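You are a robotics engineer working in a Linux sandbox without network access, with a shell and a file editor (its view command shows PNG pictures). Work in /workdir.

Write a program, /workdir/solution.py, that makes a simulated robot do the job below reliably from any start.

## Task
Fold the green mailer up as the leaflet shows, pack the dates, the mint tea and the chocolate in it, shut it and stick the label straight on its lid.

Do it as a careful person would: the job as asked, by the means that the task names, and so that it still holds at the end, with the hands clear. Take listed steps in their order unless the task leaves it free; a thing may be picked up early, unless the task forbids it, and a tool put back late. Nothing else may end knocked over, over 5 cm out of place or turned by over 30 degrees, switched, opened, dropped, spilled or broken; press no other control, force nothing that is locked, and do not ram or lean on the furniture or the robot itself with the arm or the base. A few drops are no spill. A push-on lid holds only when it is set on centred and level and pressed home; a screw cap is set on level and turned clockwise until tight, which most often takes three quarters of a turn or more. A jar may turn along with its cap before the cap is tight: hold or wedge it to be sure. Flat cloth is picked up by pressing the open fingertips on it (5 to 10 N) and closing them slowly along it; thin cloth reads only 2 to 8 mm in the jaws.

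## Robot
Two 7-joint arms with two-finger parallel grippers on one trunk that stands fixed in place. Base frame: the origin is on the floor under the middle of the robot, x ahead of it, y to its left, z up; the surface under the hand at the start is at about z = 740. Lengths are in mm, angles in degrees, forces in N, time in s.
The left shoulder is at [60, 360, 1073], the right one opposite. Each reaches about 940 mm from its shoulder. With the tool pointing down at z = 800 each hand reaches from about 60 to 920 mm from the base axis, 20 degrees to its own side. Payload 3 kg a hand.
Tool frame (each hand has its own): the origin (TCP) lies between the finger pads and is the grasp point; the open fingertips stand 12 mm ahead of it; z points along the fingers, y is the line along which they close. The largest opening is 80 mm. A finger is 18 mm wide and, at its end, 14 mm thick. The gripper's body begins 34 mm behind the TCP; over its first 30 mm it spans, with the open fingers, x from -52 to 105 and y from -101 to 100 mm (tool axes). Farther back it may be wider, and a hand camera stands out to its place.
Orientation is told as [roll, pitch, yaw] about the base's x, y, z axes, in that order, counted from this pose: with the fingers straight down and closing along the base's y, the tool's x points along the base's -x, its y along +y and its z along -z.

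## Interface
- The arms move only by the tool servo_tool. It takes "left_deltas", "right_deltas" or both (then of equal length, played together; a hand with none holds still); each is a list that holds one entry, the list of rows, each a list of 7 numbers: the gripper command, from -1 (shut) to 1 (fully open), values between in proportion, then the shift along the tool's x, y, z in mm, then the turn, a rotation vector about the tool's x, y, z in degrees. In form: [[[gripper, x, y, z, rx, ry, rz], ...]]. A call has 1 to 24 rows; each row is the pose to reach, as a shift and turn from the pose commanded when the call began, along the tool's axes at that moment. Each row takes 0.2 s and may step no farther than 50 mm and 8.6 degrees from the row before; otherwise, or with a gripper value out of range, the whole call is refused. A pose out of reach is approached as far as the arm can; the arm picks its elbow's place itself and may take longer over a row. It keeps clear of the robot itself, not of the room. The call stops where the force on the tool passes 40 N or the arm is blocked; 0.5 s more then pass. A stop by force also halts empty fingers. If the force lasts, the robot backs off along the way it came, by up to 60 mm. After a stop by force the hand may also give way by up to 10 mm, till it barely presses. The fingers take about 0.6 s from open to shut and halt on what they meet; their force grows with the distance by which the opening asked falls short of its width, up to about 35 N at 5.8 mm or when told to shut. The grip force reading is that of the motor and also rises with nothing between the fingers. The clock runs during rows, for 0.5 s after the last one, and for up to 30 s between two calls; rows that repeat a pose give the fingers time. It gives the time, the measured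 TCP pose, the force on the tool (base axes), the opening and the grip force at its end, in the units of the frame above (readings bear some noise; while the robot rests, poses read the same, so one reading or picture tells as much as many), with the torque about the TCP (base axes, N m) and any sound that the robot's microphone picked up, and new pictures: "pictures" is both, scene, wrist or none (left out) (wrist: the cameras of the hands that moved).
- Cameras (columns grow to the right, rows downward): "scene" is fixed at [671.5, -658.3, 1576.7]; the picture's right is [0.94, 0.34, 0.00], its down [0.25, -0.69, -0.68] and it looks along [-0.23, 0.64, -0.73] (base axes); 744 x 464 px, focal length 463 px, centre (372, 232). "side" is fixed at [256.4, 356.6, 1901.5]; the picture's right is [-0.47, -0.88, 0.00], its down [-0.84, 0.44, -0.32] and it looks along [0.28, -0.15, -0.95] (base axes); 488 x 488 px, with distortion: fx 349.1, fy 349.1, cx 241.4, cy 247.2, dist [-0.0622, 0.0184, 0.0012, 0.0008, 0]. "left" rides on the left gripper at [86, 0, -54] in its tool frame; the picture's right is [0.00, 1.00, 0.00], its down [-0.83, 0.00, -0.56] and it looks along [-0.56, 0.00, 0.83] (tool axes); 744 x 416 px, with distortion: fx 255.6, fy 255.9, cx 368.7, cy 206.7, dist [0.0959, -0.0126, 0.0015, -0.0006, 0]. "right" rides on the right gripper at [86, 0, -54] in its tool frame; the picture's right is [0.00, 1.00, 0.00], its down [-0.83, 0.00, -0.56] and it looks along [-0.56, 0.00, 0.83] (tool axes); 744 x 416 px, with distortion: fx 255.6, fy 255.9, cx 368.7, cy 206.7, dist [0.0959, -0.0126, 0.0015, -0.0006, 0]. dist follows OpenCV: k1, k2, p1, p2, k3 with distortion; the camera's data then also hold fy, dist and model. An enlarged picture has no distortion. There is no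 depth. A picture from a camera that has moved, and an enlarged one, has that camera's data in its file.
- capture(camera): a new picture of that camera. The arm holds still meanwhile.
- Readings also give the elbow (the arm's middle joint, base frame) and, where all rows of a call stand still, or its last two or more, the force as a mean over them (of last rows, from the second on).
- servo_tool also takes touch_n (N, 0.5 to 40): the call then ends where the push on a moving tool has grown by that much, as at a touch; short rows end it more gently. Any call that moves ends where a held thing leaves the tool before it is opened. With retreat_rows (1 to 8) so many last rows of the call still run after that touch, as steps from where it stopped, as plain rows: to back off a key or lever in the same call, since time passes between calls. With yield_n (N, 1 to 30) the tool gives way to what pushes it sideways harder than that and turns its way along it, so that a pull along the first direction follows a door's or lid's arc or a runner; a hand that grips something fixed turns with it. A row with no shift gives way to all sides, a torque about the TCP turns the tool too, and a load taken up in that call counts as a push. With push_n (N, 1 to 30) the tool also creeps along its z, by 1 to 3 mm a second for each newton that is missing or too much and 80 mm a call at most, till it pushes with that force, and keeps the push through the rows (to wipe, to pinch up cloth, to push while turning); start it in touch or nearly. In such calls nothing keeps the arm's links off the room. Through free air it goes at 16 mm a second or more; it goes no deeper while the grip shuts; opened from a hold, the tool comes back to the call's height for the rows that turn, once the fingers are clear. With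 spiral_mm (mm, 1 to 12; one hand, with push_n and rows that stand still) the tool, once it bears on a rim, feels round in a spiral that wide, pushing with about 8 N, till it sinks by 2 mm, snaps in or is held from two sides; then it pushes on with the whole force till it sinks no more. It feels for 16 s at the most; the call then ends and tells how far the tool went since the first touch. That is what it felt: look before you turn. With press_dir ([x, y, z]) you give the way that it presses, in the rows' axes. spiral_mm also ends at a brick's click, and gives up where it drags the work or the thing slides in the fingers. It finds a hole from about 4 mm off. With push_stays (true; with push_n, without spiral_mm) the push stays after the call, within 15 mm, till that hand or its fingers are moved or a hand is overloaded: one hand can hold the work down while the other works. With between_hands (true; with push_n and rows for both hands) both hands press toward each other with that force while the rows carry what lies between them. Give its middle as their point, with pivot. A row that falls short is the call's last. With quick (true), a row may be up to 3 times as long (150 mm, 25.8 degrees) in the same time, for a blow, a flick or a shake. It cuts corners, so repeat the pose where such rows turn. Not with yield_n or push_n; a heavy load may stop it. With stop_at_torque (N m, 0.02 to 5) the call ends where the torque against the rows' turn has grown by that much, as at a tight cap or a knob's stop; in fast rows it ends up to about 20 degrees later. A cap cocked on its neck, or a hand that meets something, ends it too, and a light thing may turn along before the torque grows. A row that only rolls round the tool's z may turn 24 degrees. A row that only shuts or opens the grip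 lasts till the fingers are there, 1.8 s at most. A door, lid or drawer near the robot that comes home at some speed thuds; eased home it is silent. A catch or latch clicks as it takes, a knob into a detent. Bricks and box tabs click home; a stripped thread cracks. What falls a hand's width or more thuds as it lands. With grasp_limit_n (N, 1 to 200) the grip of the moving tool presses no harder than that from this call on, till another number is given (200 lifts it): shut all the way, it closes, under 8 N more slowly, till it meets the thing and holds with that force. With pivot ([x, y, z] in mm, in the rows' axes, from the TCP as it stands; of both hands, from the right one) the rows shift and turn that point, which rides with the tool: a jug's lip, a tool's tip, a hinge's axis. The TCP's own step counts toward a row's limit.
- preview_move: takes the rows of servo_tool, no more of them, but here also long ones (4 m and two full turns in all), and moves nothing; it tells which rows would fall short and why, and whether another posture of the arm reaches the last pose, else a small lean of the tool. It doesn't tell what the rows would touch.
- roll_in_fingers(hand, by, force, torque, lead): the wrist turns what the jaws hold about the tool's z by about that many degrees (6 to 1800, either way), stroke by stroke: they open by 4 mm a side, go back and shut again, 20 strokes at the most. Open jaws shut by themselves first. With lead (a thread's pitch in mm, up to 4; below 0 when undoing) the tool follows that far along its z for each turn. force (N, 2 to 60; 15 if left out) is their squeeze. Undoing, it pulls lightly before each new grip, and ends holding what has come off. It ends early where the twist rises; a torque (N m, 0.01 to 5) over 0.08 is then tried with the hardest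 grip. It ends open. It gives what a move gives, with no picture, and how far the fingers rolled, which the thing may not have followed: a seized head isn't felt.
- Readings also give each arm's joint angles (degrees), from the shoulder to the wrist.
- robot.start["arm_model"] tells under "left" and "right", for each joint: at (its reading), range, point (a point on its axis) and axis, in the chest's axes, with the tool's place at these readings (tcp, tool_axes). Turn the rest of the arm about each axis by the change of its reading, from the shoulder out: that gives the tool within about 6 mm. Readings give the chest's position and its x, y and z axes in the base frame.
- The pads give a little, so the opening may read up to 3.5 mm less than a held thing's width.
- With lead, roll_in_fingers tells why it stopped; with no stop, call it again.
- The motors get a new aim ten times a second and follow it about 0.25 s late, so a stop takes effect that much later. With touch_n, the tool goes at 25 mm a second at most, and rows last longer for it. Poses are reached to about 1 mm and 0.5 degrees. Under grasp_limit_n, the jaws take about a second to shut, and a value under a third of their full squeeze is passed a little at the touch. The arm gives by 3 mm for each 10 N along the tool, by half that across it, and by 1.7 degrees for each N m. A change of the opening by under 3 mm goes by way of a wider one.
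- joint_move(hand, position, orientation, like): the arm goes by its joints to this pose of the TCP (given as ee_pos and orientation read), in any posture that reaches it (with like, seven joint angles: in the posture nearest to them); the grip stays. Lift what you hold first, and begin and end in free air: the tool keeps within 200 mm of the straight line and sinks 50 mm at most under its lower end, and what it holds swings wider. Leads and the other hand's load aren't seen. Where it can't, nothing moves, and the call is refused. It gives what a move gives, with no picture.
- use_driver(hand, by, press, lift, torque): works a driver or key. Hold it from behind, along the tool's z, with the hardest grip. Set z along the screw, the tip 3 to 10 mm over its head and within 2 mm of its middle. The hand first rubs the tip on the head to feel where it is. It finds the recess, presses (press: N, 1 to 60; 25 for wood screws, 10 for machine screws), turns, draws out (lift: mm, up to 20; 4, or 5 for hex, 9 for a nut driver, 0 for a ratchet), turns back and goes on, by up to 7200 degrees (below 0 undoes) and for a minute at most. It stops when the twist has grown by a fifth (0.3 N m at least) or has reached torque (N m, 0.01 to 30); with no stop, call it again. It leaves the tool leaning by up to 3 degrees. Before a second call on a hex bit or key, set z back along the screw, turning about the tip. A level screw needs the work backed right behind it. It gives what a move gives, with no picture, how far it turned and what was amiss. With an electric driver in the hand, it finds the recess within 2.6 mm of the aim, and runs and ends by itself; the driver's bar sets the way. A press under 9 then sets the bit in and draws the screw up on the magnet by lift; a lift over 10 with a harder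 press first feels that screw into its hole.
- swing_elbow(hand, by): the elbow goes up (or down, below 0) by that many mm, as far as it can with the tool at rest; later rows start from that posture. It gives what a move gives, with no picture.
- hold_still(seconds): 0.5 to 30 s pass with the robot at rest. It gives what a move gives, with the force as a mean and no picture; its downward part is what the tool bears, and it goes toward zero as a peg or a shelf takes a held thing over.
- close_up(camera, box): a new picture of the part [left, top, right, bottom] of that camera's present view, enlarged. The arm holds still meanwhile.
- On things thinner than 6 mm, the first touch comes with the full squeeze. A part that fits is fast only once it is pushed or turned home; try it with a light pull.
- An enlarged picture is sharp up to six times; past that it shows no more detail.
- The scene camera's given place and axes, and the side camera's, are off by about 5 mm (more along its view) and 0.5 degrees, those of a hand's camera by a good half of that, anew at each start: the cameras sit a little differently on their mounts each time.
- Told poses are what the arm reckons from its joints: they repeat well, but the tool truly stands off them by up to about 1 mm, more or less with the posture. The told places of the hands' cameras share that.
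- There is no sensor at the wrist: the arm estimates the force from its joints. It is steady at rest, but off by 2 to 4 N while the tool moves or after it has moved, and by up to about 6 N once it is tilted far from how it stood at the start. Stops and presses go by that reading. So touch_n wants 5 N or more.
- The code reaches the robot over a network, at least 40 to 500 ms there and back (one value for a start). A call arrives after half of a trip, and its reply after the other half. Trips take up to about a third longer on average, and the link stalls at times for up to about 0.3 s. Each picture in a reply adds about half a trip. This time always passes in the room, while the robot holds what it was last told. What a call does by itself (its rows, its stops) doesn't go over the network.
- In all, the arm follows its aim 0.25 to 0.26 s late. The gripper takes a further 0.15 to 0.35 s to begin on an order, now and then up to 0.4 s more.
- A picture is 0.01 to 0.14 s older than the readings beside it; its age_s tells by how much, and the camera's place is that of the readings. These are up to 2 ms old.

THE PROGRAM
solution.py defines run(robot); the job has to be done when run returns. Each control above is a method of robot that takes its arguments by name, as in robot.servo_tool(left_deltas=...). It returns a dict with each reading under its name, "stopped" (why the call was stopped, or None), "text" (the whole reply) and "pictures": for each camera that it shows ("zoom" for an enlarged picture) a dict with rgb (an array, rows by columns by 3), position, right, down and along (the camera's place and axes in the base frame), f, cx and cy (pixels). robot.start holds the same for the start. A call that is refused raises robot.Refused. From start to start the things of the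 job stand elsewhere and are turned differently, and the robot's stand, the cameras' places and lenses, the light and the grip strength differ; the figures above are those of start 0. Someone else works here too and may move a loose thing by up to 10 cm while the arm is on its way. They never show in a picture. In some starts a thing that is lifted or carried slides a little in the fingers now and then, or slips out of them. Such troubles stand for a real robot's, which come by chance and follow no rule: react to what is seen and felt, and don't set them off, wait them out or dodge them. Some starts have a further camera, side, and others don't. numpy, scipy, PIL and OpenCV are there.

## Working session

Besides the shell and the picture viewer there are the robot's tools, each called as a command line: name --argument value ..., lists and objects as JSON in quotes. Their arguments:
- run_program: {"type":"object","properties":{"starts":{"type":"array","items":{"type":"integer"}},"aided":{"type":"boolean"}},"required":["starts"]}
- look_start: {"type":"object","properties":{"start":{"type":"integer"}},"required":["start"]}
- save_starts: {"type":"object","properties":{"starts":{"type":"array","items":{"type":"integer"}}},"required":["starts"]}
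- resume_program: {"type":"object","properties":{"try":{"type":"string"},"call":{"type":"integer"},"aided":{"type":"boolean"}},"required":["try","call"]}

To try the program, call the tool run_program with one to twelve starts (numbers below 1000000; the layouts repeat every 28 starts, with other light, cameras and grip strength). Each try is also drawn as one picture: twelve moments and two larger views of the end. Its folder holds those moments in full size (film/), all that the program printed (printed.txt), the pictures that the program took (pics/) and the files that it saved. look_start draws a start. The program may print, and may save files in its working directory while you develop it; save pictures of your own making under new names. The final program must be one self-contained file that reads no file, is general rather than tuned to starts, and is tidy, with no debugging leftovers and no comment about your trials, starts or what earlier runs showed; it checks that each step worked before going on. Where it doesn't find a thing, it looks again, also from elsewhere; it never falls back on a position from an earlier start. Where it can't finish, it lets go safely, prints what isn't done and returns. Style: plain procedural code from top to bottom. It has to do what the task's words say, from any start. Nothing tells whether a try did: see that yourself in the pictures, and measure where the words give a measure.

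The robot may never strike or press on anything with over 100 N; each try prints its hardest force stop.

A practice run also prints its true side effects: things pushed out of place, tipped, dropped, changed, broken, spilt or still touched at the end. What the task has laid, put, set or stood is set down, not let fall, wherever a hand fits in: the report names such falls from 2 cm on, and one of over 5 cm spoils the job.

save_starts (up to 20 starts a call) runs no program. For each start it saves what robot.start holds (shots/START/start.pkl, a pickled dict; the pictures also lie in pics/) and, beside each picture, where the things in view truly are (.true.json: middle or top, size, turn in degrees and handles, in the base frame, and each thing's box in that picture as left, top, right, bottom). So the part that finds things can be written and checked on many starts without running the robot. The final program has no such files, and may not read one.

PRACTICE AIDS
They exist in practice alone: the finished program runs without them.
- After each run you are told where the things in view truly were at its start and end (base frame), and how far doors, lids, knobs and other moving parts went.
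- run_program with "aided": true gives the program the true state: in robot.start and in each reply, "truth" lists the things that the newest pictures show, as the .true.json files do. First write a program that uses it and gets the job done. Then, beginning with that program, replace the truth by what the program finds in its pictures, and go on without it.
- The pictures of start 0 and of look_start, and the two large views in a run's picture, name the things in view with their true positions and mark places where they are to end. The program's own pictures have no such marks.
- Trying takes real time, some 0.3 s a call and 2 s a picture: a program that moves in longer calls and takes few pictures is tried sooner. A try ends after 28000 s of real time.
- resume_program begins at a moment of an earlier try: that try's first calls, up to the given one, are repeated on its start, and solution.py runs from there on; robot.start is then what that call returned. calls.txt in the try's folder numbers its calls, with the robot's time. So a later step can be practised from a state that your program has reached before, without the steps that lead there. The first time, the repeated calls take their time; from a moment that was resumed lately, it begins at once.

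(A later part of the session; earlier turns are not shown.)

```bash
cd /workdir && cat src/10_base.py src/50_hold.py && cat x/p.py
```

```text
"""Fold the green mailer, pack the three goods, shut it and stick the label on its lid.

Lengths are in mm, angles in degrees, forces in N. The mailer's frame has its origin on the table
under the middle of the base panel, x toward the lid, y to the left and z up.
"""
from contextlib import suppress
from types import SimpleNamespace

import cv2
import numpy as np
from scipy import ndimage
from scipy.spatial.transform import Rotation

SIDE = {'left': 1, 'right': -1}
OTHER = {'left': 'right', 'right': 'left'}
SHOULDER = {'left': (60, 360), 'right': (60, -360)}
TABLE_Z = 740.0
DOWN = np.diag([-1.0, 1.0, -1.0, 1.0])  # the tool with its fingers straight down
TIP = (0, 0, 12)                        # the fingertips in the tool's frame
FIST = 2                                # the opening of fingers that push and hold nothing
BACK = 16                               # the backs of such fingers, from the tool's axis

HALF_CARD = 1.5   # half of the card's thickness
WALL_X = 51.3     # creases of the front and the back wall
WALL_Y = 103.0    # creases of the outer side walls
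HEIGHT = 73.0     # of the walls
LID_DEPTH = 99.3
TUCK_DEPTH = 66.4

rig = SimpleNamespace(robot=None, reply=None, aim={}, grip={}, holds={}, pushes={},
                      carried=None, latched=[], clicked=False)
room = SimpleNamespace(places={})  # where the things lie, and how far each spot is from them
known = {}  # all that was measured: the mailer's pose and folds, the cameras' seats


class Setback(Exception):
    """A step did not work."""


# ---------------------------------------------------------------- geometry

def unit(angle):
    return np.array([np.cos(np.radians(angle)), np.sin(np.radians(angle))])


def wrap(angle, middle=0.0, period=360.0):
    return (angle - middle + period / 2) % period - period / 2 + middle


def ramp(value, start, end):
    return np.clip((value - start) / (end - start), 0, 1)


def shift(x, y, z):
    pose = np.eye(4)
    pose[:3, 3] = x, y, z
    return pose


def turn(x=0.0, y=0.0, z=0.0):
    """The turn by a rotation vector."""
    pose = np.eye(4)
    pose[:3, :3] = cv2.Rodrigues(np.radians([x, y, z]))[0]
    return pose


def turn_of(pose):
    return Rotation.from_matrix(pose[:3, :3]).as_rotvec(degrees=True)


def yaw_of(pose):
    return np.degrees(np.arctan2(pose[1, 0], pose[0, 0]))


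def apart(a, b):
    """How far two poses differ: by their places, or by how far their turn moves the hand's body."""
    return max(np.linalg.norm(a[:3, 3] - b[:3, 3]), 1.7 * np.linalg.norm(turn_of(a.T @ b)))


def out_of(pose, points):
    return np.asarray(points) @ pose[:3, :3].T + pose[:3, 3]


def into(pose, points):
    return (np.asarray(points) - pose[:3, 3]) @ pose[:3, :3]


def unit_rows(vectors):
    return vectors / np.maximum(np.linalg.norm(vectors, axis=-1, keepdims=True), 1e-9)


def mailer(values=known):
    return shift(values['x'], values['y'], values['z']) @ turn(z=values['yaw'])


# ---------------------------------------------------------------- motion

def at(x, y, z, yaw=0, lx=0, ly=0, grip=None, point=TIP, frame=None):
    """A waypoint with a point of the tool at (x, y, z); the hand leans by lx, ly toward +x, +y."""
    frame = mailer() if frame is None else frame
    posture = turn(y=lx) @ turn(x=-ly) @ turn(z=yaw) @ DOWN
    return frame @ shift(x, y, z) @ posture @ shift(*-np.array(point, float)), grip


def by(hand, x=0, y=0, z=0, grip=None):
    """A waypoint shifted from the hand's present aim along the mailer's axes."""
    return shift(*mailer()[:3, :3] @ [x, y, z]) @ rig.aim[hand], grip


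def measured(hand):
    pose = shift(*rig.reply[hand + '_ee_pos'])
    pose[:3, :3] = Rotation.from_euler('xyz', rig.reply[hand + '_orientation'], degrees=True).as_matrix()
    return pose @ DOWN


def tip(hand):
    return into(mailer(), out_of(measured(hand), TIP))


def opening(hand):
    return rig.reply[hand + '_grip_width']


def coordinates(hand, pose):
    """Place, lean and yaw of a pose, with the yaw on the side to which the wrist can turn."""
    up = -pose[:3, 2]
    lean = unit_rows(np.cross([0, 0, 1], up)) * np.degrees(np.arccos(np.clip(up[2], -1, 1)))
    yaw = wrap(yaw_of(turn(*-lean) @ pose @ DOWN), SIDE[hand] * (0.9 * np.linalg.norm(lean) - 50))
    return np.r_[pose[:3, 3], lean[:2], yaw]


def pose_from(c):
    return shift(*c[:3]) @ turn(c[3], c[4]) @ turn(z=c[5]) @ DOWN


def rows_through(ways, step, swing):
    """Each hand's rows through its waypoints, in time with the other; fast legs ease out."""
    rows = {hand: [(rig.aim[hand], rig.grip[hand])] for hand in ways}
    for leg in range(max(map(len, ways.values()))):
        legs, length, angle = {}, 0, 0
        for hand, way in ways.items():
            pose, grip = way[min(leg, len(way) - 1)]
            a, b = coordinates(hand, rows[hand][-1][0]), coordinates(hand, pose)
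            legs[hand] = a, b, rows[hand][-1][1] if grip is None else grip
            probes = [pose_from(c) for c in np.linspace(a, b, 5)]
            angle = max(angle, *[4 * np.linalg.norm(turn_of(p.T @ q)) for p, q in zip(probes, probes[1:])])
            length = max(length, np.linalg.norm(b[:3] - a[:3]))
        count = max(1, int(np.ceil(max(length / step, angle / swing) - 1e-3)))
        shares = [i / count for i in range(1, count)]
        if length / count > 14:
            shares += [1 - 0.4 / count, 1 - 0.12 / count]
        for hand, (a, b, grip) in legs.items():
            rows[hand] += [(pose_from(a + share * (b - a)), grip) for share in shares + [1]]
    return {hand: rows[hand][1:] for hand in ways}


def delta(hand, pose, grip):
    change = np.linalg.inv(rig.aim[hand]) @ pose
    return np.r_[np.clip(grip / 40 - 1, -1, 1), change[:3, 3], turn_of(change)].tolist()


def move(ways, step=40, swing=8, wait=0, retreat=True, **options):
    """Move hands through their waypoints by at most `step` and `swing` a row, then rest `wait` rows."""
    rows = {hand: way + way[-1:] * wait for hand, way in rows_through(ways, step, swing).items()}
    done, total = 0, max(map(len, rows.values()))
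    rig.pushes = {hand: force for hand, force in rig.pushes.items() if hand not in ways}
    while done < total:
        deltas = {hand + '_deltas': [[delta(hand, *row) for row in rows[hand][done:done + 24]]] for hand in ways}
        reply = rig.reply = rig.robot.servo_tool(**deltas, **options)
        trouble = reply['stopped']
        rig.clicked |= 'click' in str(reply.get('heard'))
        for hand in ways:
            rig.aim[hand], rig.grip[hand] = rows[hand][done:done + 24][-1]
            short = apart(rig.aim[hand], measured(hand)) if f'{hand} hand out of reach' in reply['text'] else 0
            if trouble or 'push_n' in options or short > 3:
                rig.aim[hand] = measured(hand)
            if short > 10:
                trouble = 'a pose is out of reach'
        if not trouble:
            done += 24
        elif trouble.startswith('stopped in row ') and got_over(trouble, ways):
            done += max(1, int(trouble.split()[3].strip(':')) - 1)
        else:
            rig.aim = {hand: measured(hand) for hand in SIDE}
            if retreat and any(f'({hand} hand)' in trouble for hand in ways):
                move({hand: [row_before(hand, rows[hand][:done + 24])] for hand in ways}, step=10, retreat=False)
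            raise Setback(trouble)


def got_over(trouble, moving):
    """Two stops do no harm: card that slides off a pushing hand, and a single jolt in the holding hand."""
    for hand, force in rig.pushes.items():
        if hand not in moving and f'({hand} hand)' in trouble and 'force' in trouble:
            rig.aim[hand] = measured(hand)
            keep_pushing(hand, force)
            del rig.pushes[hand]
            return True
    return 'held thing left' in trouble and not rig.carried and not any(hand in rig.holds for hand in moving)


def row_before(hand, rows):
    """A waypoint a little way back along the rows on which a hand got stuck."""
    distances = [apart(pose, measured(hand)) for pose, _ in rows]
    passed = [index for index in range(np.argmin(distances)) if distances[index] > 25]
    return rows[max(passed, default=0)][0], None


def go(hand, *way, **options):
    move({hand: way}, **options)


def settle(hand, *way, **options):
    """Move to a place in free air and there take the aim from the readings, as a press offsets it."""
    go(hand, *way, wait=2, **options)
    if apart(rig.aim[hand], measured(hand)) > 1:
        rig.aim[hand] = measured(hand)


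def feel(hand, waypoint, step=2):
    """Move toward a waypoint until the hand touches something."""
    with suppress(Setback):
        go(hand, waypoint, step=step, touch_n=7, retreat=False)


def bear_down(hand, force):
    """Aim below the surface until the give of the arm makes up the force."""
    goal = rig.reply[hand + '_contact_force'][2] + force
    for _ in range(5):
        missing = goal - rig.reply[hand + '_contact_force'][2]
        if abs(missing) > 2.5:
            go(hand, by(hand, z=-0.3 * missing), step=2, wait=1)


def keep_pushing(hand, force):
    """Push straight down until the hand moves again, also through stops of the other hand."""
    bear_down(hand, 0.7 * force)
    go(hand, by(hand), wait=4, push_n=force, push_stays=True, press_dir=(-rig.aim[hand][2, :3]).tolist())
    rig.pushes[hand] = force


def unwind(hand, position, orientation):
    """Go to a pose with the arm in its plain posture, if there is a way."""
    with suppress(rig.robot.Refused):
        rig.reply = rig.robot.joint_move(hand=hand, position=list(position), orientation=list(orientation),
                                         like=[-SIDE[hand] * 10, 0, 0, 140, 0, 45, 0])
        rig.aim[hand] = measured(hand)


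def raise_elbow(hand):
    """Undo the drift of an arm's posture, which would lead its wrist into the stops later on."""
    if abs(rig.reply[hand + '_joint angles'][2]) > 30:
        with suppress(rig.robot.Refused):
            rig.reply = rig.robot.swing_elbow(hand=hand, by=200)
    _, pitch, twist, *_ = rig.reply[hand + '_joint angles']
    if abs(twist) > 30 and abs(pitch) < 20:
        unwind(hand, rig.reply[hand + '_ee_pos'], rig.reply[hand + '_orientation'])


def dwell(seconds):
    rig.reply = rig.robot.hold_still(seconds=seconds)


# ---------------------------------------------------------------- holding the mailer

def side_of(hand):
    """The side of the mailer that lies toward this hand."""
    return SIDE[hand] if abs(wrap(known['yaw'])) < 90 else -SIDE[hand]


def park(hand, *way, y=200):
    """Bring a hand to its own side of the mailer, from where its camera sees all of it."""
    s = SIDE[hand]
    frame = shift(max(known['x'], 440), known['y'], known['z']) @ turn(z=np.clip(wrap(known['yaw'], 0, 180), -20, 20))
    settle(hand, *way, at(-20, s * y, 170, 0, 0, s * 15, 80, frame=frame))
    raise_elbow(hand)


def let_go(hand):
    """Put back what the hand carries, draw its fingers out along their length and park it."""
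    if hand == 'left' and rig.carried:
        width, above, down = rig.carried
        if abs(opening(hand) - width) < 8:
            go(hand, by(hand, z=max(0, CARRY_HEIGHT - tip(hand)[2])), above, step=13)
            feel(hand, down, step=5)
        rig.carried = None
    hold = rig.holds.pop(hand, None)
    if hold in (None, 'front wall'):
        go(hand, by(hand, grip=min(80, opening(hand) + (60 if hold else 12))), wait=2, grasp_limit_n=SOFT_GRIP)
    way = []
    if tip(hand)[2] < 160 or abs(tip(hand)[1]) < 150:
        clear = shift(0, 0, 25) @ rig.aim[hand] @ shift(0, 0, -10)
        way = [(clear, None), (clear @ shift(0, 0, -75), None)]
    go(hand, by(hand), *way, step=20, grasp_limit_n=200)
    park(hand)


def approach(hand, way, **options):
    """Go along a way that is given relative to the mailer, and again if that has been moved meanwhile."""
    for _ in range(3):
        before = mailer()
        settle(hand, *way(), **options)
        look()
        if apart(before, mailer()) < 8:
            return
    raise Setback('the mailer does not stay put')


def press_on(hand, hold, x, y, z, force, **posture):
    """Hold the mailer down with two spread fingertips."""
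    approach(hand, lambda: [at(x, y, z + 90, **posture), at(x, y, z + 45, **posture)])
    go(hand, at(x, y, z + 8, **posture), at(x, y, z + 4, **posture), step=8)
    rig.holds[hand] = hold
    bear_down(hand, force)
    known['base'] = 0.0


def pinch_front_wall(hand, flip=0):
    """Take the front wall between the fingers: firmly if it is upright, lightly if it slants."""
    def fork(above, angle, grip=56):
        x, z = (61 if upright else 56) * unit(angle)
        return at(-WALL_X - x - upright * above / 4, s * 60, z - 8.5 + above, flip - s * 90,
                  lx=lean, grip=grip, frame=panel_poses(known)[0])

    s, upright = side_of(hand), known['front'] > 75
    lean = min(-3, 85 - known['back']) if upright else 0  # keeps the hand's body off the lid
    approach(hand, lambda: [fork(90, known['front']), fork(45, known['front'])])
    go(hand, fork(30, known['front']), fork(0, known['front']), step=12)
    rig.holds[hand] = 'front wall'
    go(hand, fork(0, 90 + lean if upright else known['front'], 0), wait=8, step=2, grasp_limit_n=200 if upright else 12)
    if not 1 < opening(hand) < (8 if upright else 35):
        raise Setback('the front wall is not between the fingers')


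def slide(hand, path):
    """Lead the mailer over the table by its front wall, as far along the path as the wrist can turn."""
    def length(flip):
        wrist = wrap(known['yaw'] + flip - side_of(hand) * 90, -SIDE[hand] * 80) - wrap(known['yaw'])
        return np.argmin([abs(wrist + yaw + SIDE[hand] * 80) < 120 for _, _, yaw in path] + [False])

    flip = max((0, 180), key=length)
    path = path[:length(flip)]
    settle(OTHER[hand], at(450, -SIDE[hand] * 400, 260, 0, 0, -SIDE[hand] * 20, frame=shift(0, 0, known['z'])))
    pinch_front_wall(hand, flip)
    if known['front'] <= 75:
        look({'front': (known['front'] - 3, known['front'] + 9 + 2 * known['base']), 'base': (0, known['base'])})
    grasp = np.linalg.inv(mailer()) @ rig.aim[hand]
    try:
        go(hand, *[(shift(x, y, known['z'] + 4) @ turn(z=yaw) @ grasp, None) for x, y, yaw in path], step=13, swing=5.5)
        go(hand, by(hand, z=-4), step=2, wait=1)
    finally:
        pose = measured(hand) @ np.linalg.inv(grasp)
        known.update(x=pose[0, 3], y=pose[1, 3], yaw=yaw_of(pose))


def lay_out(stage):
    """Slide the flat mailer to where there is room for a stage, with its lid away from the robot."""
    for slack in (2.5, 4, 6, 9, 15):
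        path = plan_slide(stage, slack)
        if not path:
            return
        rest = known['front']
        slide('right', path)
        let_go('right')
        park('left')
        look({'front': (rest - 6, rest + 9)})
    raise Setback('the mailer did not stay where it was slid')


def hold_front_wall(hand, stage):
    """Bring the mailer to the place for a stage and hold it down by its front wall."""
    if rig.holds.get(hand) == 'front wall':
        return
    path = plan_slide(stage)
    if path:
        slide(hand, path)
    else:
        pinch_front_wall(hand)
    keep_pushing(hand, 18)
    park(OTHER[hand])
    look()


def hold_side_wall():
    """The right hand holds the box down by the top of its right wall, clear of the lid's way."""
    if 'right' in rig.holds:
        if np.linalg.norm(tip('right')[:2] - (0, -101)) < 10:
            return
        let_go('right')
    if plan_slide('lid'):
        hold_front_wall('left', 'lid')
        let_go('left')
    press_on('right', 'side wall', 0, -105, HEIGHT + 3, 0, yaw=-90, ly=-70, grip=58, point=(-8.8, 0, 9.5))
    keep_pushing('right', 25)
    look()

_re=raise_elbow
def raise_elbow(hand):
    a=np.int_(rig.reply[hand+'_joint angles']).tolist(); n=_D.n; p=measured(hand); t=rig.reply['clock']; _re(hand)
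    if _D.n>n: print('  elbow',hand,_D.n-n,a,np.int_(rig.reply[hand+'_joint angles']).tolist(),round(apart(p,measured(hand)),1),round(apart(rig.aim[hand],measured(hand)),1),round(rig.reply['clock']-t))
def _PATCH(): rig.pushes={}; rig.robot,rig.reply=_Spy(_R[0]),_R[0].start; raise_elbow('left'); raise_elbow('right')
_R=[]; _run2=run
def run(robot): _R.append(robot); _run2(robot)
```

resume_program --try "073_start13" --call 420 --aided true

```text
start 13: the program ran to its end; ended at 1163 s after 50 calls; force stops 0; side effects: none; picture: runs/074_start13/film.png
truly, at the start (base frame, mm): green mailer middle [556.0, 11.0, 741.0], turned -118.0 degrees; dates middle [582.0, 441.0, 757.0], turned -32.0 degrees; green mailer inside top [559.0, 10.0, 743.0], turned -118.0 degrees; mint tea middle [537.0, 369.0, 757.0], turned -32.0 degrees; chocolate middle [492.0, 297.0, 757.0], turned -32.0 degrees; label middle [538.0, -418.0, 815.0], turned -110.0 degrees; beige work board middle [537.0, 369.0, 744.0], turned -32.0 degrees; green mailer right lid wing middle [654.0, -174.0, 741.0], turned to 0.0 degrees (shut 90.0, open 0.0); green mailer right back ear middle [576.0, -137.0, 741.0], turned to 0.0 degrees (shut 90.0, open 0.0); green mailer lid middle [710.0, -69.0, 741.0], turned to -0.0 degrees (shut 90.0, open 0.0); green mailer back wall middle [634.0, -29.0, 741.0], turned to -0.0 degrees (shut 90.0, open 0.0); green mailer right outer wall middle [491.0, -113.0, 741.0], turned to -0.0 degrees (shut 90.0, open 0.0); green mailer right wall top middle [472.0, -148.0, 741.0], turned to 0.0 degrees (shut 90.0, open 0.0); green mailer right inner wall middle [454.0, -182.0, 741.0], turned to 0.0 degrees (shut 90.0, open 0.0); green mailer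 tuck flap middle [784.0, -108.0, 741.0], turned to -0.0 degrees (shut 90.0, open 0.0); green mailer left front ear middle [536.0, 160.0, 741.0], turned to -0.0 degrees (shut 90.0, open 0.0)
truly, at the end (base frame, mm): green mailer middle [461.0, -50.0, 741.0], turned -85.0 degrees; dates middle [465.0, -47.0, 751.0], turned -85.0 degrees; green mailer inside top [465.0, -50.0, 743.0], turned -85.0 degrees; mint tea middle [466.0, -49.0, 767.0], turned -86.0 degrees; chocolate middle [465.0, -48.0, 783.0], turned -85.0 degrees; label middle [463.0, -67.0, 814.0], turned -86.0 degrees; green mailer left wall top middle [452.0, 50.0, 815.0], turned to 86.0 degrees (shut 90.0, open 0.0); green mailer left outer wall middle [452.0, 53.0, 778.0], turned to 89.6 degrees (shut 90.0, open 0.0); green mailer left front ear middle [421.0, 47.0, 778.0], turned to 89.4 degrees (shut 90.0, open 0.0); green mailer left lid wing middle [456.0, 40.0, 785.0], turned to 94.3 degrees (shut 90.0, open 0.0); green mailer left inner wall middle [452.0, 46.0, 779.0], turned to 93.4 degrees (shut 90.0, open 0.0); green mailer left back ear middle [480.0, 52.0, 776.0], turned to 89.5 degrees (shut 90.0, open 0.0); label feeder middle [583.0, -435.0, 777.0], turned -110.0 degrees; green mailer right wall top middle [470.0, -150.0, 815.0], turned to 88.5 degrees (shut 90.0, open 0.0); green mailer lid middle [462.0, -50.0, 812.0], turned to 92.1 degrees (shut 90.0, open 0.0); green mailer right outer wall middle [470.0, -153.0, 778.0], turned to 89.6 degrees (shut 90.0, open 0.0)
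truly, parts that move: green mailer right lid wing turns from 90 (shut) to 0 (open) degrees: 0 at the start, 0 to 162.4 on the way, 95 at the end; green mailer right back ear turns from 90 (shut) to 0 (open) degrees: 0 at the start, -27.8 to 150.1 on the way, 89.5 at the end; green mailer lid turns from 90 (shut) to 0 (open) degrees: -0 at the start, -93 to 92.1 on the way, 92.1 at the end; green mailer back wall turns from 90 (shut) to 0 (open) degrees: -0 at the start, -0 to 148.1 on the way, 90.6 at the end; green mailer right outer wall turns from 90 (shut) to 0 (open) degrees: -0 at the start, -0 to 90.3 on the way, 89.6 at the end; green mailer right wall top turns from 90 (shut) to 0 (open) degrees: 0 at the start, 0 to 90.1 on the way, 88.5 at the end; green mailer right inner wall turns from 90 (shut) to 0 (open) degrees: 0 at the start, 0 to 110.5 on the way, 90.9 at the end; green mailer tuck flap turns from 90 (shut) to 0 (open) degrees: -0 at the start, -0.2 to 100 on the way, 87.5 at the end
```

```bash
cd /workdir && grep -n elbow runs/074_start13/log.txt runs/074_start13/printed.txt | head; cat src/60_fold.py src/70_lid.py
```

```text
runs/074_start13/log.txt:1:  ![421] ['_PATCH:1638', 'raise_elbow:1636', 'raise_elbow:253'] ['left hand OOR: row 1']
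runs/074_start13/log.txt:2:  elbow left 2 [-113, 10, 140, 156, 14, 24, 19] [18, -8, 11, 155, 30, 27, 7] 0.6 0.0 6
runs/074_start13/log.txt:3:  ![423] ['_PATCH:1638', 'raise_elbow:1636', 'raise_elbow:253'] ['right hand OOR: row 1']
runs/074_start13/log.txt:4:  elbow right 2 [-93, 37, 96, 152, -37, 38, 30] [23, -7, -12, 153, 24, 34, -13] 0.4 0.0 7

# ---------------------------------------------------------------- folding
# A crease springs back by a third or more, so each is bent well past its angle and held for a while.

WALL_GRIP = 25  # a harder squeeze snaps a side wall shut with a jolt


def require(name, low, high=180):
    if not low <= known[name] <= high:
        raise Setback(f'the {name} stands at {known[name]:.0f} degrees')


def behind_wall(end, s, angle, radius, y, lx=0, skew=0, z=0.7):
    """A shut finger's flat back on the outside of the front (end -1) or back (end 1) wall."""
    cos, sin = unit(angle)
    return at(end * (WALL_X + radius * cos + HALF_CARD * sin), s * y, z + radius * sin, -s * (90 - skew),
              lx=lx, grip=FIST, point=(0, -s * end * BACK, 12))


def lift_by_edge(hand, end, length, y, skew, squeeze, top):
    """Lift a flat panel by pressing a finger against its cut edge and leading that up an arc."""
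    def edge(angle, radius, z=0.7):
        return behind_wall(end, side_of(hand), angle, radius, y, -2 * end, skew, z)

    settle(hand, edge(0, length + 6, 110), edge(0, length + 6, 8))
    go(hand, edge(0, length + 5, -0.8), edge(0, length - squeeze, -0.8), step=2)
    go(hand, *[edge(angle, length - squeeze) for angle in (3, 6, *range(10, top + 1, 10))], step=8)
    dwell(2)
    go(hand, edge(0.8 * top, length - squeeze / 2), edge(0.6 * top, length), edge(0.4 * top, length + 3),
       edge(0.4 * top, length + 15), step=10)
    park(hand, by(hand, z=90))


def raise_front_wall(attempt):
    def cost(choice):
        hand, y = choice
        s = side_of(hand)
        zones = [(-245, -120, s * (y - 22), s * (y + 22)), (-160, -120, s * y, s * (y + 105))]
        return (crowding(mailer()[:3, 3], known['yaw'], zones, [(hand, -145, s * y), (OTHER[hand], 110, -s * 35)])
                + y / 40 + SIDE[hand] * wrap(known['yaw'], 0, 180) / 50)

    if known['front'] < 33:
        hand, y = min([(hand, y) for hand in SIDE for y in (40, 65, 88)], key=cost)
        park(hand)
        s = side_of(hand)
        if s == SIDE[hand]:
            posture = {'lx': 38, 'point': (-7.5, 0, 11)}
        else:
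            posture = {'yaw': 180 - s * 30, 'lx': 17.3, 'ly': -s * 10, 'point': (6.5, 0, 12)}
        press_on(OTHER[hand], 'base', 11, s * (y - 75), 3, 22, grip=80, **posture)
        look()
        lift_by_edge(hand, -1, HEIGHT, y, 0, (8, 10, 7, 12)[attempt % 4], 80)
        let_go(OTHER[hand])
        look({'front': (0, 70)})
    require('front', 33)


def raise_back_wall(attempt):
    if known['back'] < 9:
        lay_out('wing')
        press_on('left', 'base', -20, 20, 3, 23, lx=14, grip=80)
        look()
        lift_by_edge('right', 1, 154, 126, 19, (7, 9, 5)[attempt % 3], 50)
        look({'back': (0, 36), 'lid': (-9, 21)})
        let_go('left')
        look({'base': (0, 30)})
    require('back', 9)


def hold_left_flap():
    if 'left' not in rig.holds:
        lay_out('walls')
        press_on('left', 'flap', 0, 210, 3, 25, yaw=-90, ly=8, grip=72)


def fold_back_wall(attempt):
    """Lead the tuck flap's end over, slide down the lid and bend the back wall far forward."""
    def end(angle, out, z):
        x, up = (HEIGHT + LID_DEPTH + TUCK_DEPTH - 1) * unit(angle)
        return at(WALL_X + x + out, -50, up + z, 90, grip=FIST, point=(0, BACK, 12))

    def wall(angle, radius, lx):
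        return behind_wall(1, -1, angle, radius, np.interp(radius, (80, 215), (-10, 50)), lx)

    hold_left_flap()
    look()
    start, top = known['back'] + 0.7 * known['lid'] + 0.3 * known['tuck'], 152 + 2 * attempt
    over = [(90, 220, 0), (100, 220, 8), (110, 220, 16), (120, 220, 24), (130, 215, 30), (130, 80, 30), (130, 64, 28)]
    go('right', at(100, -200, 290, 90, grip=FIST), end(start, 12, 50), end(start, 12, -14))
    go('right', *[end(angle, -4 if angle < 60 else 0, -15) for angle in np.arange(start, 85, 10)],
       *[wall(*place) for place in over], step=13)
    go('right', *[wall(angle, 64, 22) for angle in (132, 136, 140)], step=3)
    go('right', *[wall(angle, 64, 22) for angle in (145, 150, 154, top)], step=1)
    dwell(8)
    back = [(148, 64, 22), (135, 64, 28), (130, 80, 30), (125, 150, 34), (120, 215, 28), *over[2::-1]]
    go('right', *[wall(*place) for place in back], end(80, 0, -15), end(76, 5, -15), step=13.5)
    park('right', by('right', z=55), at(60, -200, 280, 60))
    known.update(back=87.0, lid=1.0)
    look({'back': (60, 96), 'left back ear': (-45, 0), 'right back ear': (-45, 0)})
    require('back', 79)


def fold_front_wall(attempt):
    def wall(angle, radius=60, out=0, z=0):
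        cos, sin = unit(angle)
        return at(-(WALL_X + radius * cos + HALF_CARD * sin + out), -36, radius * sin + HALF_CARD * (1 - cos) + z,
                  lx=-12, grip=FIST, point=(-8.8, 0, 9.5))

    hold_left_flap()
    start = known['front']
    go('right', wall(start, HEIGHT, 16, 70), wall(start, HEIGHT, 10, -10))
    go('right', *[wall(angle, HEIGHT, -3, -12) for angle in np.arange(start, 75, 10)],
       *[wall(angle) for angle in (80, 90, 100, 110, 120, 130, 138)], step=6)
    go('right', wall(143), wall(148 + 4 * attempt), step=1)
    dwell(6)
    go('right', *[wall(angle) for angle in range(140, 60, -10)], step=13.5)
    park('right', by('right', x=-10, y=-25, z=60))
    known.update(front=88.0)
    look({'front': (60, 102), 'left front ear': (-36, 0), 'right front ear': (-36, 0)})
    require('front', 83)


def fold_ears(attempt, hand):
    """Break each ear's crease between the fingers, then push both ears in together."""
    def fork(x, y, grip, z=11.3):
        return at(x, s * y, z, s * 90, ly=s * 52, grip=grip)

    s, ears = SIDE[hand], [f'{hand} front ear', f'{hand} back ear']
    hold_front_wall(OTHER[hand], hand)
    go(hand, at(-20, s * 230, 130, s * 20, ly=s * 25, grip=80), fork(-28, 185, 80, 60), fork(-28, 165, 80, 20))
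    for end, ear in zip((-1, 1), ears):
        if known[ear] < 40:
            go(hand, fork(end * 42, 158, 80), fork(end * 42, 136, 80), fork(end * 28, 139, 80), step=8)
            closing = (141, 70), (141, 60), (140, 50), (139, 42), (138, 34), (136, 26), (134, 18), (131, 10)
            go(hand, *[fork(end * 28, y, grip) for y, grip in closing],
               fork(end * 24, 126, 10), fork(end * 20, 123, 10), wait=5)
            go(hand, *[fork(end * 20, 123, 36)] * 3, fork(end * 22, 158, 36), fork(end * 10, 158, 80), step=10)
            known[ear] = 27.0
    go(hand, fork(0, 185, 80, 50), step=13, wait=2)
    look()
    go(hand, fork(0, 158, 80), fork(0, 132, 80), step=10)
    go(hand, *[fork(0, y, grip) for y, grip in ((130, 70), (128, 60), (125, 50), (121, 40), (116, 30), (83, 30))], step=4)
    go(hand, *[fork(0, 83, grip) for grip in (34, 38, 42, 46 + attempt)])
    dwell(5)
    go(hand, *[fork(0, 83, 30)] * 3, fork(0, 160, 30), fork(0, 190, 80, 70), step=15, wait=2)
    known.update(dict.fromkeys(ears, 88.0))
    look(dict.fromkeys(ears, (-30, 105)))
    for ear in ears:
        require(ear, 75)


def raise_side_wall(hand):
    """The holding hand lifts the mailer so that the other gets under the side flap and bends it up."""
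    def under(angle, radius, z=0):
        cos, sin = unit(angle)
        return at(-30 if angle else -40, s * (WALL_Y + radius * cos + HALF_CARD * sin), z + radius * sin, s * 90,
                  ly=s * 52, grip=FIST, point=(6.5, 0, 12))

    s, holder, outer = SIDE[hand], OTHER[hand], f'{hand} outer'
    held, grasp = measured(holder), mailer() @ shift(*tip(holder))
    height = 30 if rig.latched else 39  # it sags until a side wall stiffens it
    lifted = shift(0, 0, height) @ grasp @ turn(s * 4, 5) @ np.linalg.inv(grasp) @ held, None
    settle(holder, lifted, step=8, swing=2)
    go(holder, lifted)
    go(hand, under(0, 178, 100), under(0, 168, 40), step=20)
    go(hand, under(0, 162, 36), under(0, 138, 36), step=8)
    move({holder: [(shift(0, 0, 2) @ held, None)], hand: [under(20, 140)]}, step=5, swing=2)
    keep_pushing(holder, 18)
    go(hand, *[under(angle, 140 - angle / 10) for angle in (30, 40, 50, 60, 70, 78)], step=10)
    dwell(2)
    go(hand, *[under(angle, 135) for angle in (60, 50, 40, 30)], under(30, 175), step=13)
    park(hand, by(hand, z=70), y=280)
    known[outer] = 30.0
    look({outer: (0, 54), f'{hand} inner': (0, 45), 'back': (69, 93)})
    require(outer, 18)


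def square_back_wall(hand, top):
    """Nudge the lid forward by its wing; the ear of a leaning back wall would be in the inner wall's way."""
    def behind_wing(angle, y=134, above=0):
        x, z = (WALL_X + HALF_CARD, above) + 118 * unit(angle)
        return at(x, s * y, z, s * 90, ly=s * 52, grip=FIST, point=(0, s * BACK, 12))

    s, start = SIDE[hand], known['back'] - 7
    go(hand, behind_wing(start, 190, 60), behind_wing(start), step=20)
    go(hand, behind_wing(top), step=4, wait=3)
    go(hand, behind_wing(85), behind_wing(85, 190, 60), step=13)
    park(hand, y=280)
    look({'back': (69, 93)})
    require('back', 84)


def astride(hand, z, grip, y=100, lean=0, angle=90):
    """The fingers on both sides of a side wall that stands at an angle."""
    s = SIDE[hand]
    wall = mailer() @ shift(0, s * WALL_Y, 0) @ turn(x=s * (angle - 90))
    return at(np.interp(angle, (74, 90), (-20, -12)), s * (y - WALL_Y), z, ly=s * lean, grip=grip, frame=wall)


def curl_side_flap(hand):
    """Stand a straight side flap up with the back of a finger, and bend its upper half over the ears."""
    def push(y, z, ly=-2):
        return at(-18, s * y, z, ly=s * ly, grip=80, point=(0, -s * 55, 12))

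    def end(angle, out, z):
        return push(*(WALL_Y + out, z) + np.linalg.norm(chord) * unit(angle))

    def rolled(curl):
        crest = (WALL_Y, HALF_CARD) + HEIGHT * unit(91) + 7 * unit(91 + curl / 2)
        return push(*crest + 50 * unit(91 + curl) + HALF_CARD * unit(1 + curl), ly=0)

    s = SIDE[hand]
    slopes = np.cumsum([known[f'{hand} {name}'] for name in ('outer', 'rim', 'inner')])
    chord = unit(slopes) @ (HEIGHT, 7, 69)
    start = np.degrees(np.arctan2(chord[1], chord[0]))
    go(hand, end(start, 12, 40), end(start, 12, -18))
    go(hand, *[end(angle, -3 if angle < 60 else 0, -19) for angle in np.arange(start, 85, 10)], rolled(0), step=8)
    go(hand, *[rolled(curl) for curl in range(15, 106, 15)], step=5)
    go(hand, *[astride(hand, z, grip) for z, grip in ((55, 78), (45, 66), (38, 50), (36, 35), (36, 20), (37, 0))],
       step=3, wait=5, grasp_limit_n=WALL_GRIP)


def stand_curled_flap(hand):
    """Stand up a flap that has sprung open, and keep the outer finger on it while the inner one closes."""
    start = min(known[f'{hand} outer'], 90)
    go(hand, *[astride(hand, z, 56, 86, angle=start) for z in (150, 90)], step=20)
    go(hand, astride(hand, 62, 56, 86, angle=start),
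       *[astride(hand, 62, 56, 76, angle=angle) for angle in np.linspace(start, 90, 6)], astride(hand, 42, 56, 76), step=4)
    for grip in range(48, 15, -8):
        go(hand, by(hand, grip=grip), astride(hand, 36, grip, 104 - grip / 2), step=2)
    go(hand, by(hand, grip=0), astride(hand, 37, 0), step=2, wait=3, grasp_limit_n=WALL_GRIP)


def latch_side_wall(hand):
    """Press the squeezed wall down until its tab clicks; rocking the hand outward lifts the tab over the base."""
    for lean, y in ((8, 102), (12, 104), (8, 107), (15, 104), (5, 109)):
        if opening(hand) > 9.5:
            go(hand, astride(hand, 39, 0, y, lean), swing=3, wait=2)
        go(hand, astride(hand, 39, 0, y), swing=3, wait=1)
        if opening(hand) < 6 or opening(hand) > 30:
            break
        if opening(hand) < 11:
            go(hand, astride(hand, 32, 0, y), step=2)
            go(hand, by(hand), wait=10, push_n=22, grasp_limit_n=7)
            go(hand, by(hand, grip=16), wait=3, grasp_limit_n=WALL_GRIP)
            if rig.clicked:
                return
            settle(hand, by(hand, z=11), step=4)
            go(hand, astride(hand, 37, 0), wait=4)
    raise Setback('the tab did not click into its slot')


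def roll_side_wall(attempt, hand):
    """Stand the side wall up, roll its inner wall in over the ears and press the tab into its slot."""
    s, folds = SIDE[hand], [f'{hand} {name}' for name in ('outer', 'rim', 'inner', 'front ear', 'back ear')]
    outer, rim, inner = folds[:3]
    hold_front_wall(OTHER[hand], hand)
    if known[outer] < 18:
        raise_side_wall(hand)
    if known['back'] < 85:
        square_back_wall(hand, 96 + attempt // 2)
    if known[rim] + known[inner] > 70:
        stand_curled_flap(hand)
    else:
        curl_side_flap(hand)
    if opening(hand) > 6:
        known.update({outer: 48.0, rim: 52.0, inner: 58.0})  # as it springs back if it is let go now
    latch_side_wall(hand)
    settle(hand, by(hand, grip=40), astride(hand, 95, 40), step=13, grasp_limit_n=200)
    park(hand, by(hand, z=35))
    view, beside = picture(hand), out_of(mailer(), grid(range(-25, 26, 5), s * np.arange(116, 137, 4)))
    rig.clicked = False
    if sample(view, 'green', project(view, beside)).mean() > 0.3:
        raise Setback('the tab did not stay in its slot')
    known.update(dict.fromkeys(folds, 90.0))
    rig.latched += folds
    look()


def beside_lid(s, behind, y, up, grip=FIST, roll=0, lean=90, point=TIP, recline=0):
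    """The hand lies level beside the upright lid, `behind` its plane and `up` from the table along it."""
    slope = known['back'] + known['lid'] - recline
    x, z = lid_hinge() + (up - HEIGHT) * unit(slope) + behind * unit(slope - 90)
    return at(x, s * y, z, s * 90, lx=90 - slope - roll, ly=s * lean, grip=grip, point=point)


def lid_hinge():
    return (WALL_X, HALF_CARD) + HEIGHT * unit(known['back'])


def fold_wing(attempt, hand):
    def arc(angle):
        y, ahead = 52 * unit(angle) + HALF_CARD * unit(angle - 90)
        return beside_lid(s, -ahead, 92 + y, 130, lean=lean, point=(0, s * BACK, 12))

    def finger(behind, y):
        return beside_lid(s, behind, y, 130, lean=lean)

    s, wing, lean = SIDE[hand], f'{hand} wing', 90 if hand == 'left' else 80
    if hand == 'left':
        hold_side_wall()
    else:
        hold_front_wall('left', 'right')
    go(hand, beside_lid(s, 30, 200, 240, lean=50), finger(30, 190), finger(28, 144), step=25)
    go(hand, *[arc(angle) for angle in range(0, 91, 10)], finger(-55, 80), finger(-48, 56), step=5)
    if hand == 'right':
        known.update(back=83.0, lid=1.0)  # the last push leans the back wall as far as its ears let it
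    go(hand, finger(-22 + 2 * min(attempt, 2), 56), step=5)
    dwell(5)
    go(hand, finger(-50, 56), finger(-55, 100), finger(-55, 150), step=10)
    park(hand, by(hand, y=s * 50, z=60))
    known[wing] = 93.0
    look({wing: (60, 114)})
    require(wing, 91 - attempt)


def fold_tuck(attempt):
    """Pinch the tuck flap, break the lid's own crease with this long lever, then bend the flap."""
    def pinch(angle, y, grip, recline=0):
        up, ahead = 42 * unit(angle)
        return beside_lid(1, -ahead, y, HEIGHT + LID_DEPTH + up, grip, roll=angle, recline=recline)

    hold_side_wall()
    start = known['tuck']
    go('left', at(0, 190, 200, grip=50), pinch(start, 150, 50), pinch(start, 62, 50), step=25)
    go('left', pinch(start, 62, 0), wait=3)
    if not attempt:
        go('left', *[pinch(start, 62, 0, recline) for recline in (8, 16, 23, 12, 0)], step=5)
    go('left', *[pinch(angle, 62, 0) for angle in np.linspace(start, 100, 17)])
    dwell(3)
    go('left', *[pinch(angle, 62, 0) for angle in range(96, 59, -6)], *[pinch(60, 62, 40)] * 4)
    go('left', pinch(60, 140, 40), step=13)
    park('left', by('left', y=60))
    known['tuck'] = 56.0
    look({'lid': (-18, 12), 'tuck': (0, 90), 'left wing': (-21, 9)})
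    require('tuck', 42, 80)


def open_lid(attempt):
    """Bend the lid far back by its wing, to make room for the hand that packs."""
    def edge(angle, out=63.5, y=70):
        x, z = (60, 74) + 57 * unit(angle) + out * unit(angle + 90)
        return at(x, y, z, 90, lx=-angle, ly=90, grip=FIST, point=(-8.8, 0, 12))

    hold_side_wall()
    go('left', edge(83, 78, 150), step=25)
    go('left', edge(83, 78), step=13)
    go('left', *[edge(angle) for angle in (83, *range(70, -11, -10))], step=6)
    dwell(4)
    go('left', *[edge(angle) for angle in (0, 10, 20, 30)], edge(30, 80), edge(30, 80, 140), step=10)
    park('left')
    known['lid'] = -60.0
    look({'lid': (-81, 24)})
    require('lid', -90, -48)


# ---------------------------------------------------------------- packing

GRIP_INSET = 16  # a good is taken this near to one end, so that its other end can dip to the box's floor
CARRY_HEIGHT = 135
SOFT_GRIP = 5


def in_box(frame):
    x, y, _ = into(mailer(), frame[:3, 3])
    return abs(x) < WALL_X - 15 and abs(y) < WALL_Y - 45


def seek_good(name):
    """Look for a good from high up, at one place after the other."""
    for x, y in (room.places[name][:2, 3], (known['x'], known['y'] + 60), (500, 350), (620, 450)):
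        settle('left', by('left', z=max(0, 200 - tip('left')[2])),
               at(np.clip(x, 420, 640), y, 260, -45, 14, -14, 80, frame=shift(0, 0, known['z'])))
        frame = find_good([picture('left')], name, (x, y), 260)
        if frame is not None:
            return frame
    raise Setback(f'the {name} was not found')


def over_good(name):
    """Bring the open hand down over a good until it stays put; gives its frame, with y toward the robot."""
    frame = room.places[name]
    for height in (130, 55, 55, 55, 55, 55):
        x, y, z = frame[:3, 3]
        bearing = np.degrees(np.arctan2(y - SHOULDER['left'][1], x - SHOULDER['left'][0]))
        grasp = shift(x, y, z) @ turn(z=wrap(yaw_of(frame), bearing - 30, 180) + 90)
        way = [at(0, 25, up, -90, grip=80, frame=grasp) for up in (190, height)]
        near = np.linalg.norm(rig.aim['left'][:2, 3] - (x, y)) < 90
        settle('left', *(way[1:] if near else [by('left', z=max(0, 190 - tip('left')[2])), *way]))
        view = picture('left')
        found = find_good([view], name, (x, y), 130)
        frame = room.places[name] = seek_good(name) if found is None else found
        if in_box(frame):
            return None, view
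        if height < 100 and np.linalg.norm(frame[:2, 3] - (x, y)) < 8 and found is not None:
            return shift(*frame[:3, 3]) @ turn(z=wrap(yaw_of(frame) + 90, yaw_of(grasp), 180)), view
    raise Setback(f'the {name} does not stay put')


def hemmed_in(view, name, grasp, y):
    """Whether another good lies where the fingers would go down beside this one."""
    xs = np.outer((-1, 1), GOODS[name][1] / 2 + np.arange(4, 24, 1.5))
    pixels = [project(view, out_of(grasp, grid(xs, y + np.arange(-12, 13, 2), z))) for z in (0, GOODS_HEIGHT)]
    return any(np.minimum(*[sample(view, other, layer) for layer in pixels]).mean() > 0.02
               for other in GOODS if other != name)


def take_good(name, lean):
    """Grip a good by its near end, after pushing that out from between its neighbours if need be."""
    def finger(y, z, grip, ly=lean):
        return at(0, y, z, -90, ly=ly, grip=grip, frame=grasp)

    length, width = GOODS[name]
    y = length / 2 - GRIP_INSET
    grasp, view = over_good(name)
    if grasp is None:
        return
    push = next((push for push in range(0, 51, 10) if not hemmed_in(view, name, grasp, y + push)), 50)
    if push:
        go('left', finger(-length / 2 - 20, 50, FIST, 12), finger(-length / 2 - 20, 20, FIST, 12), step=13)
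        go('left', finger(-length / 2 - 20, 4, FIST, 12), finger(push - length / 2 - 6, 4, FIST, 12), step=5, touch_n=9)
        go('left', finger(push - length / 2 - 15, 4, FIST, 12), finger(push - length / 2 - 15, 55, FIST, 12), step=13)
        grasp, view = over_good(name)
        if hemmed_in(view, name, grasp, y):
            raise Setback(f'there is no room for the fingers beside the {name}')
    go('left', finger(y, 24, width + 12), step=13, wait=2)
    feel('left', finger(y, 0 if push else -BOARD_HEIGHT, None))
    floor = tip('left')[2] - BOARD_HEIGHT
    if floor > 6:
        raise Setback(f'the fingers met something beside the {name}')
    z = 4 if floor > -4 else 4 - BOARD_HEIGHT
    go('left', finger(y, z, None), finger(y, z, 0), wait=7, grasp_limit_n=SOFT_GRIP)
    rig.carried = width, finger(y, CARRY_HEIGHT - BOARD_HEIGHT, None), finger(y, z, None)
    check_grip(name)
    go('left', finger(y, 20, 0), rig.carried[1], step=20)
    check_grip(name)


def check_grip(name):
    if abs(opening('left') - GOODS[name][1]) > 8:
        raise Setback(f'the {name} is not in the fingers')


def pack(attempt, name):
    """Lay a good on the stack in the box; the hand's body comes to just above the walls."""
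    def put(z, grip=0):
        return at(3, length / 2 - GRIP_INSET, z, -90, grip=grip)

    layer, (length, width) = list(GOODS).index(name), GOODS[name]
    if known['lid'] > -35:
        open_lid(attempt)
    hold_side_wall()
    take_good(name, (15, 6, 0)[layer])
    if rig.carried:
        go('left', at(-10, 170, CARRY_HEIGHT, -90), step=25)
        approach('left', lambda: [put(CARRY_HEIGHT)], step=20)
        check_grip(name)
        go('left', put(100), step=13)
        go('left', put((36, 36, 40)[layer]), step=5, touch_n=15)
        check_grip(name)
        rig.carried, room.places[name] = None, mailer()
        go('left', by('left', grip=width + 7), wait=5)
        go('left', put(100, None), step=8, grasp_limit_n=200)
    settle('left', by('left', z=50), at(-5, 0, 190, -90, ly=-10, grip=80))
    frame = find_good([picture('left')], name, mailer()[:2, 3], 110, 3 + GOODS_HEIGHT * layer)
    if frame is None or not in_box(frame):
        raise Setback(f'the {name} is not in the box')


# ---------------------------------------------------------------- shutting

def shut_lid(attempt):
    """Raise the lid, take lid and tuck flap as a roof between the fingers, lead the flap in, press."""
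    def hinge(angle):
        return np.array([np.interp(angle, (20, 80), (60, 50)), HEIGHT + HALF_CARD])

    def peg(angle, y=72, above=0):
        x, z = hinge(angle) + 78 * unit(angle) + np.interp(angle, (10, 30, 80, 105), (13, 17, 17, 11)) * unit(angle - 90)
        return at(x, y, z + above, 90, lx=np.interp(angle, (25, 100), (0, 75)), ly=90, grip=FIST)

    def roof(angle, below_ridge, roll, lean=90):
        x, z = hinge(angle) + (LID_DEPTH - below_ridge) * unit(angle) + HALF_CARD * unit(angle - 90)
        return at(x, 66, z, 90, lx=roll, ly=lean, grip=54, point=(-8.8, -27, 12))

    hold_side_wall()
    go('left', at(20, 160, 200, grip=FIST), peg(10, 140, 100), peg(10, 125), step=25)
    go('left', *[peg(angle) for angle in range(10, 111, 10)], step=10)
    go('left', roof(105, 20, 75), step=5, wait=1)
    known.update(back=89.0, lid=10.0)
    look({'lid': (-12, 24)})
    go('left', *[roof(*place) for place in ((108, 20, 50), (111, 22, 29), (116, 30, 17), (122, 38, 7), (128, 46, -3),
                                            (133, 50, -7), (140, 51, -12), (147, 52, -16), (153, 52, -18))], step=3, swing=5)
    go('left', roof(158, 46, -14, 88), roof(164, 40, -6, 85), roof(170, 38, 0, 82), step=2)
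    del rig.holds['right']
    settle('right', by('right', z=15), by('right', y=-40, z=60), step=13)
    go('right', at(-40, -100, 160, grip=FIST), at(-40, -60, 160, 90), at(-38, -20, 115, 90), step=25)
    go('right', at(-38, -20, 84, 90), step=3)
    go('left', by('left', z=20), by('left', y=100, z=90), step=20)
    go('right', by('right'), wait=20, push_n=14)
    park('left')
    go('right', by('right', z=20), step=1.5)
    park('right', by('right', z=60))
    known.update(lid=91.0, tuck=88.0)
    look({'back': (90, 90), 'lid': (40, 94)})
    require('lid', 81)
    known.update(lid=91.0, tuck=88.0)
    rig.latched += ['back', 'tuck', 'left wing', 'right wing']
```

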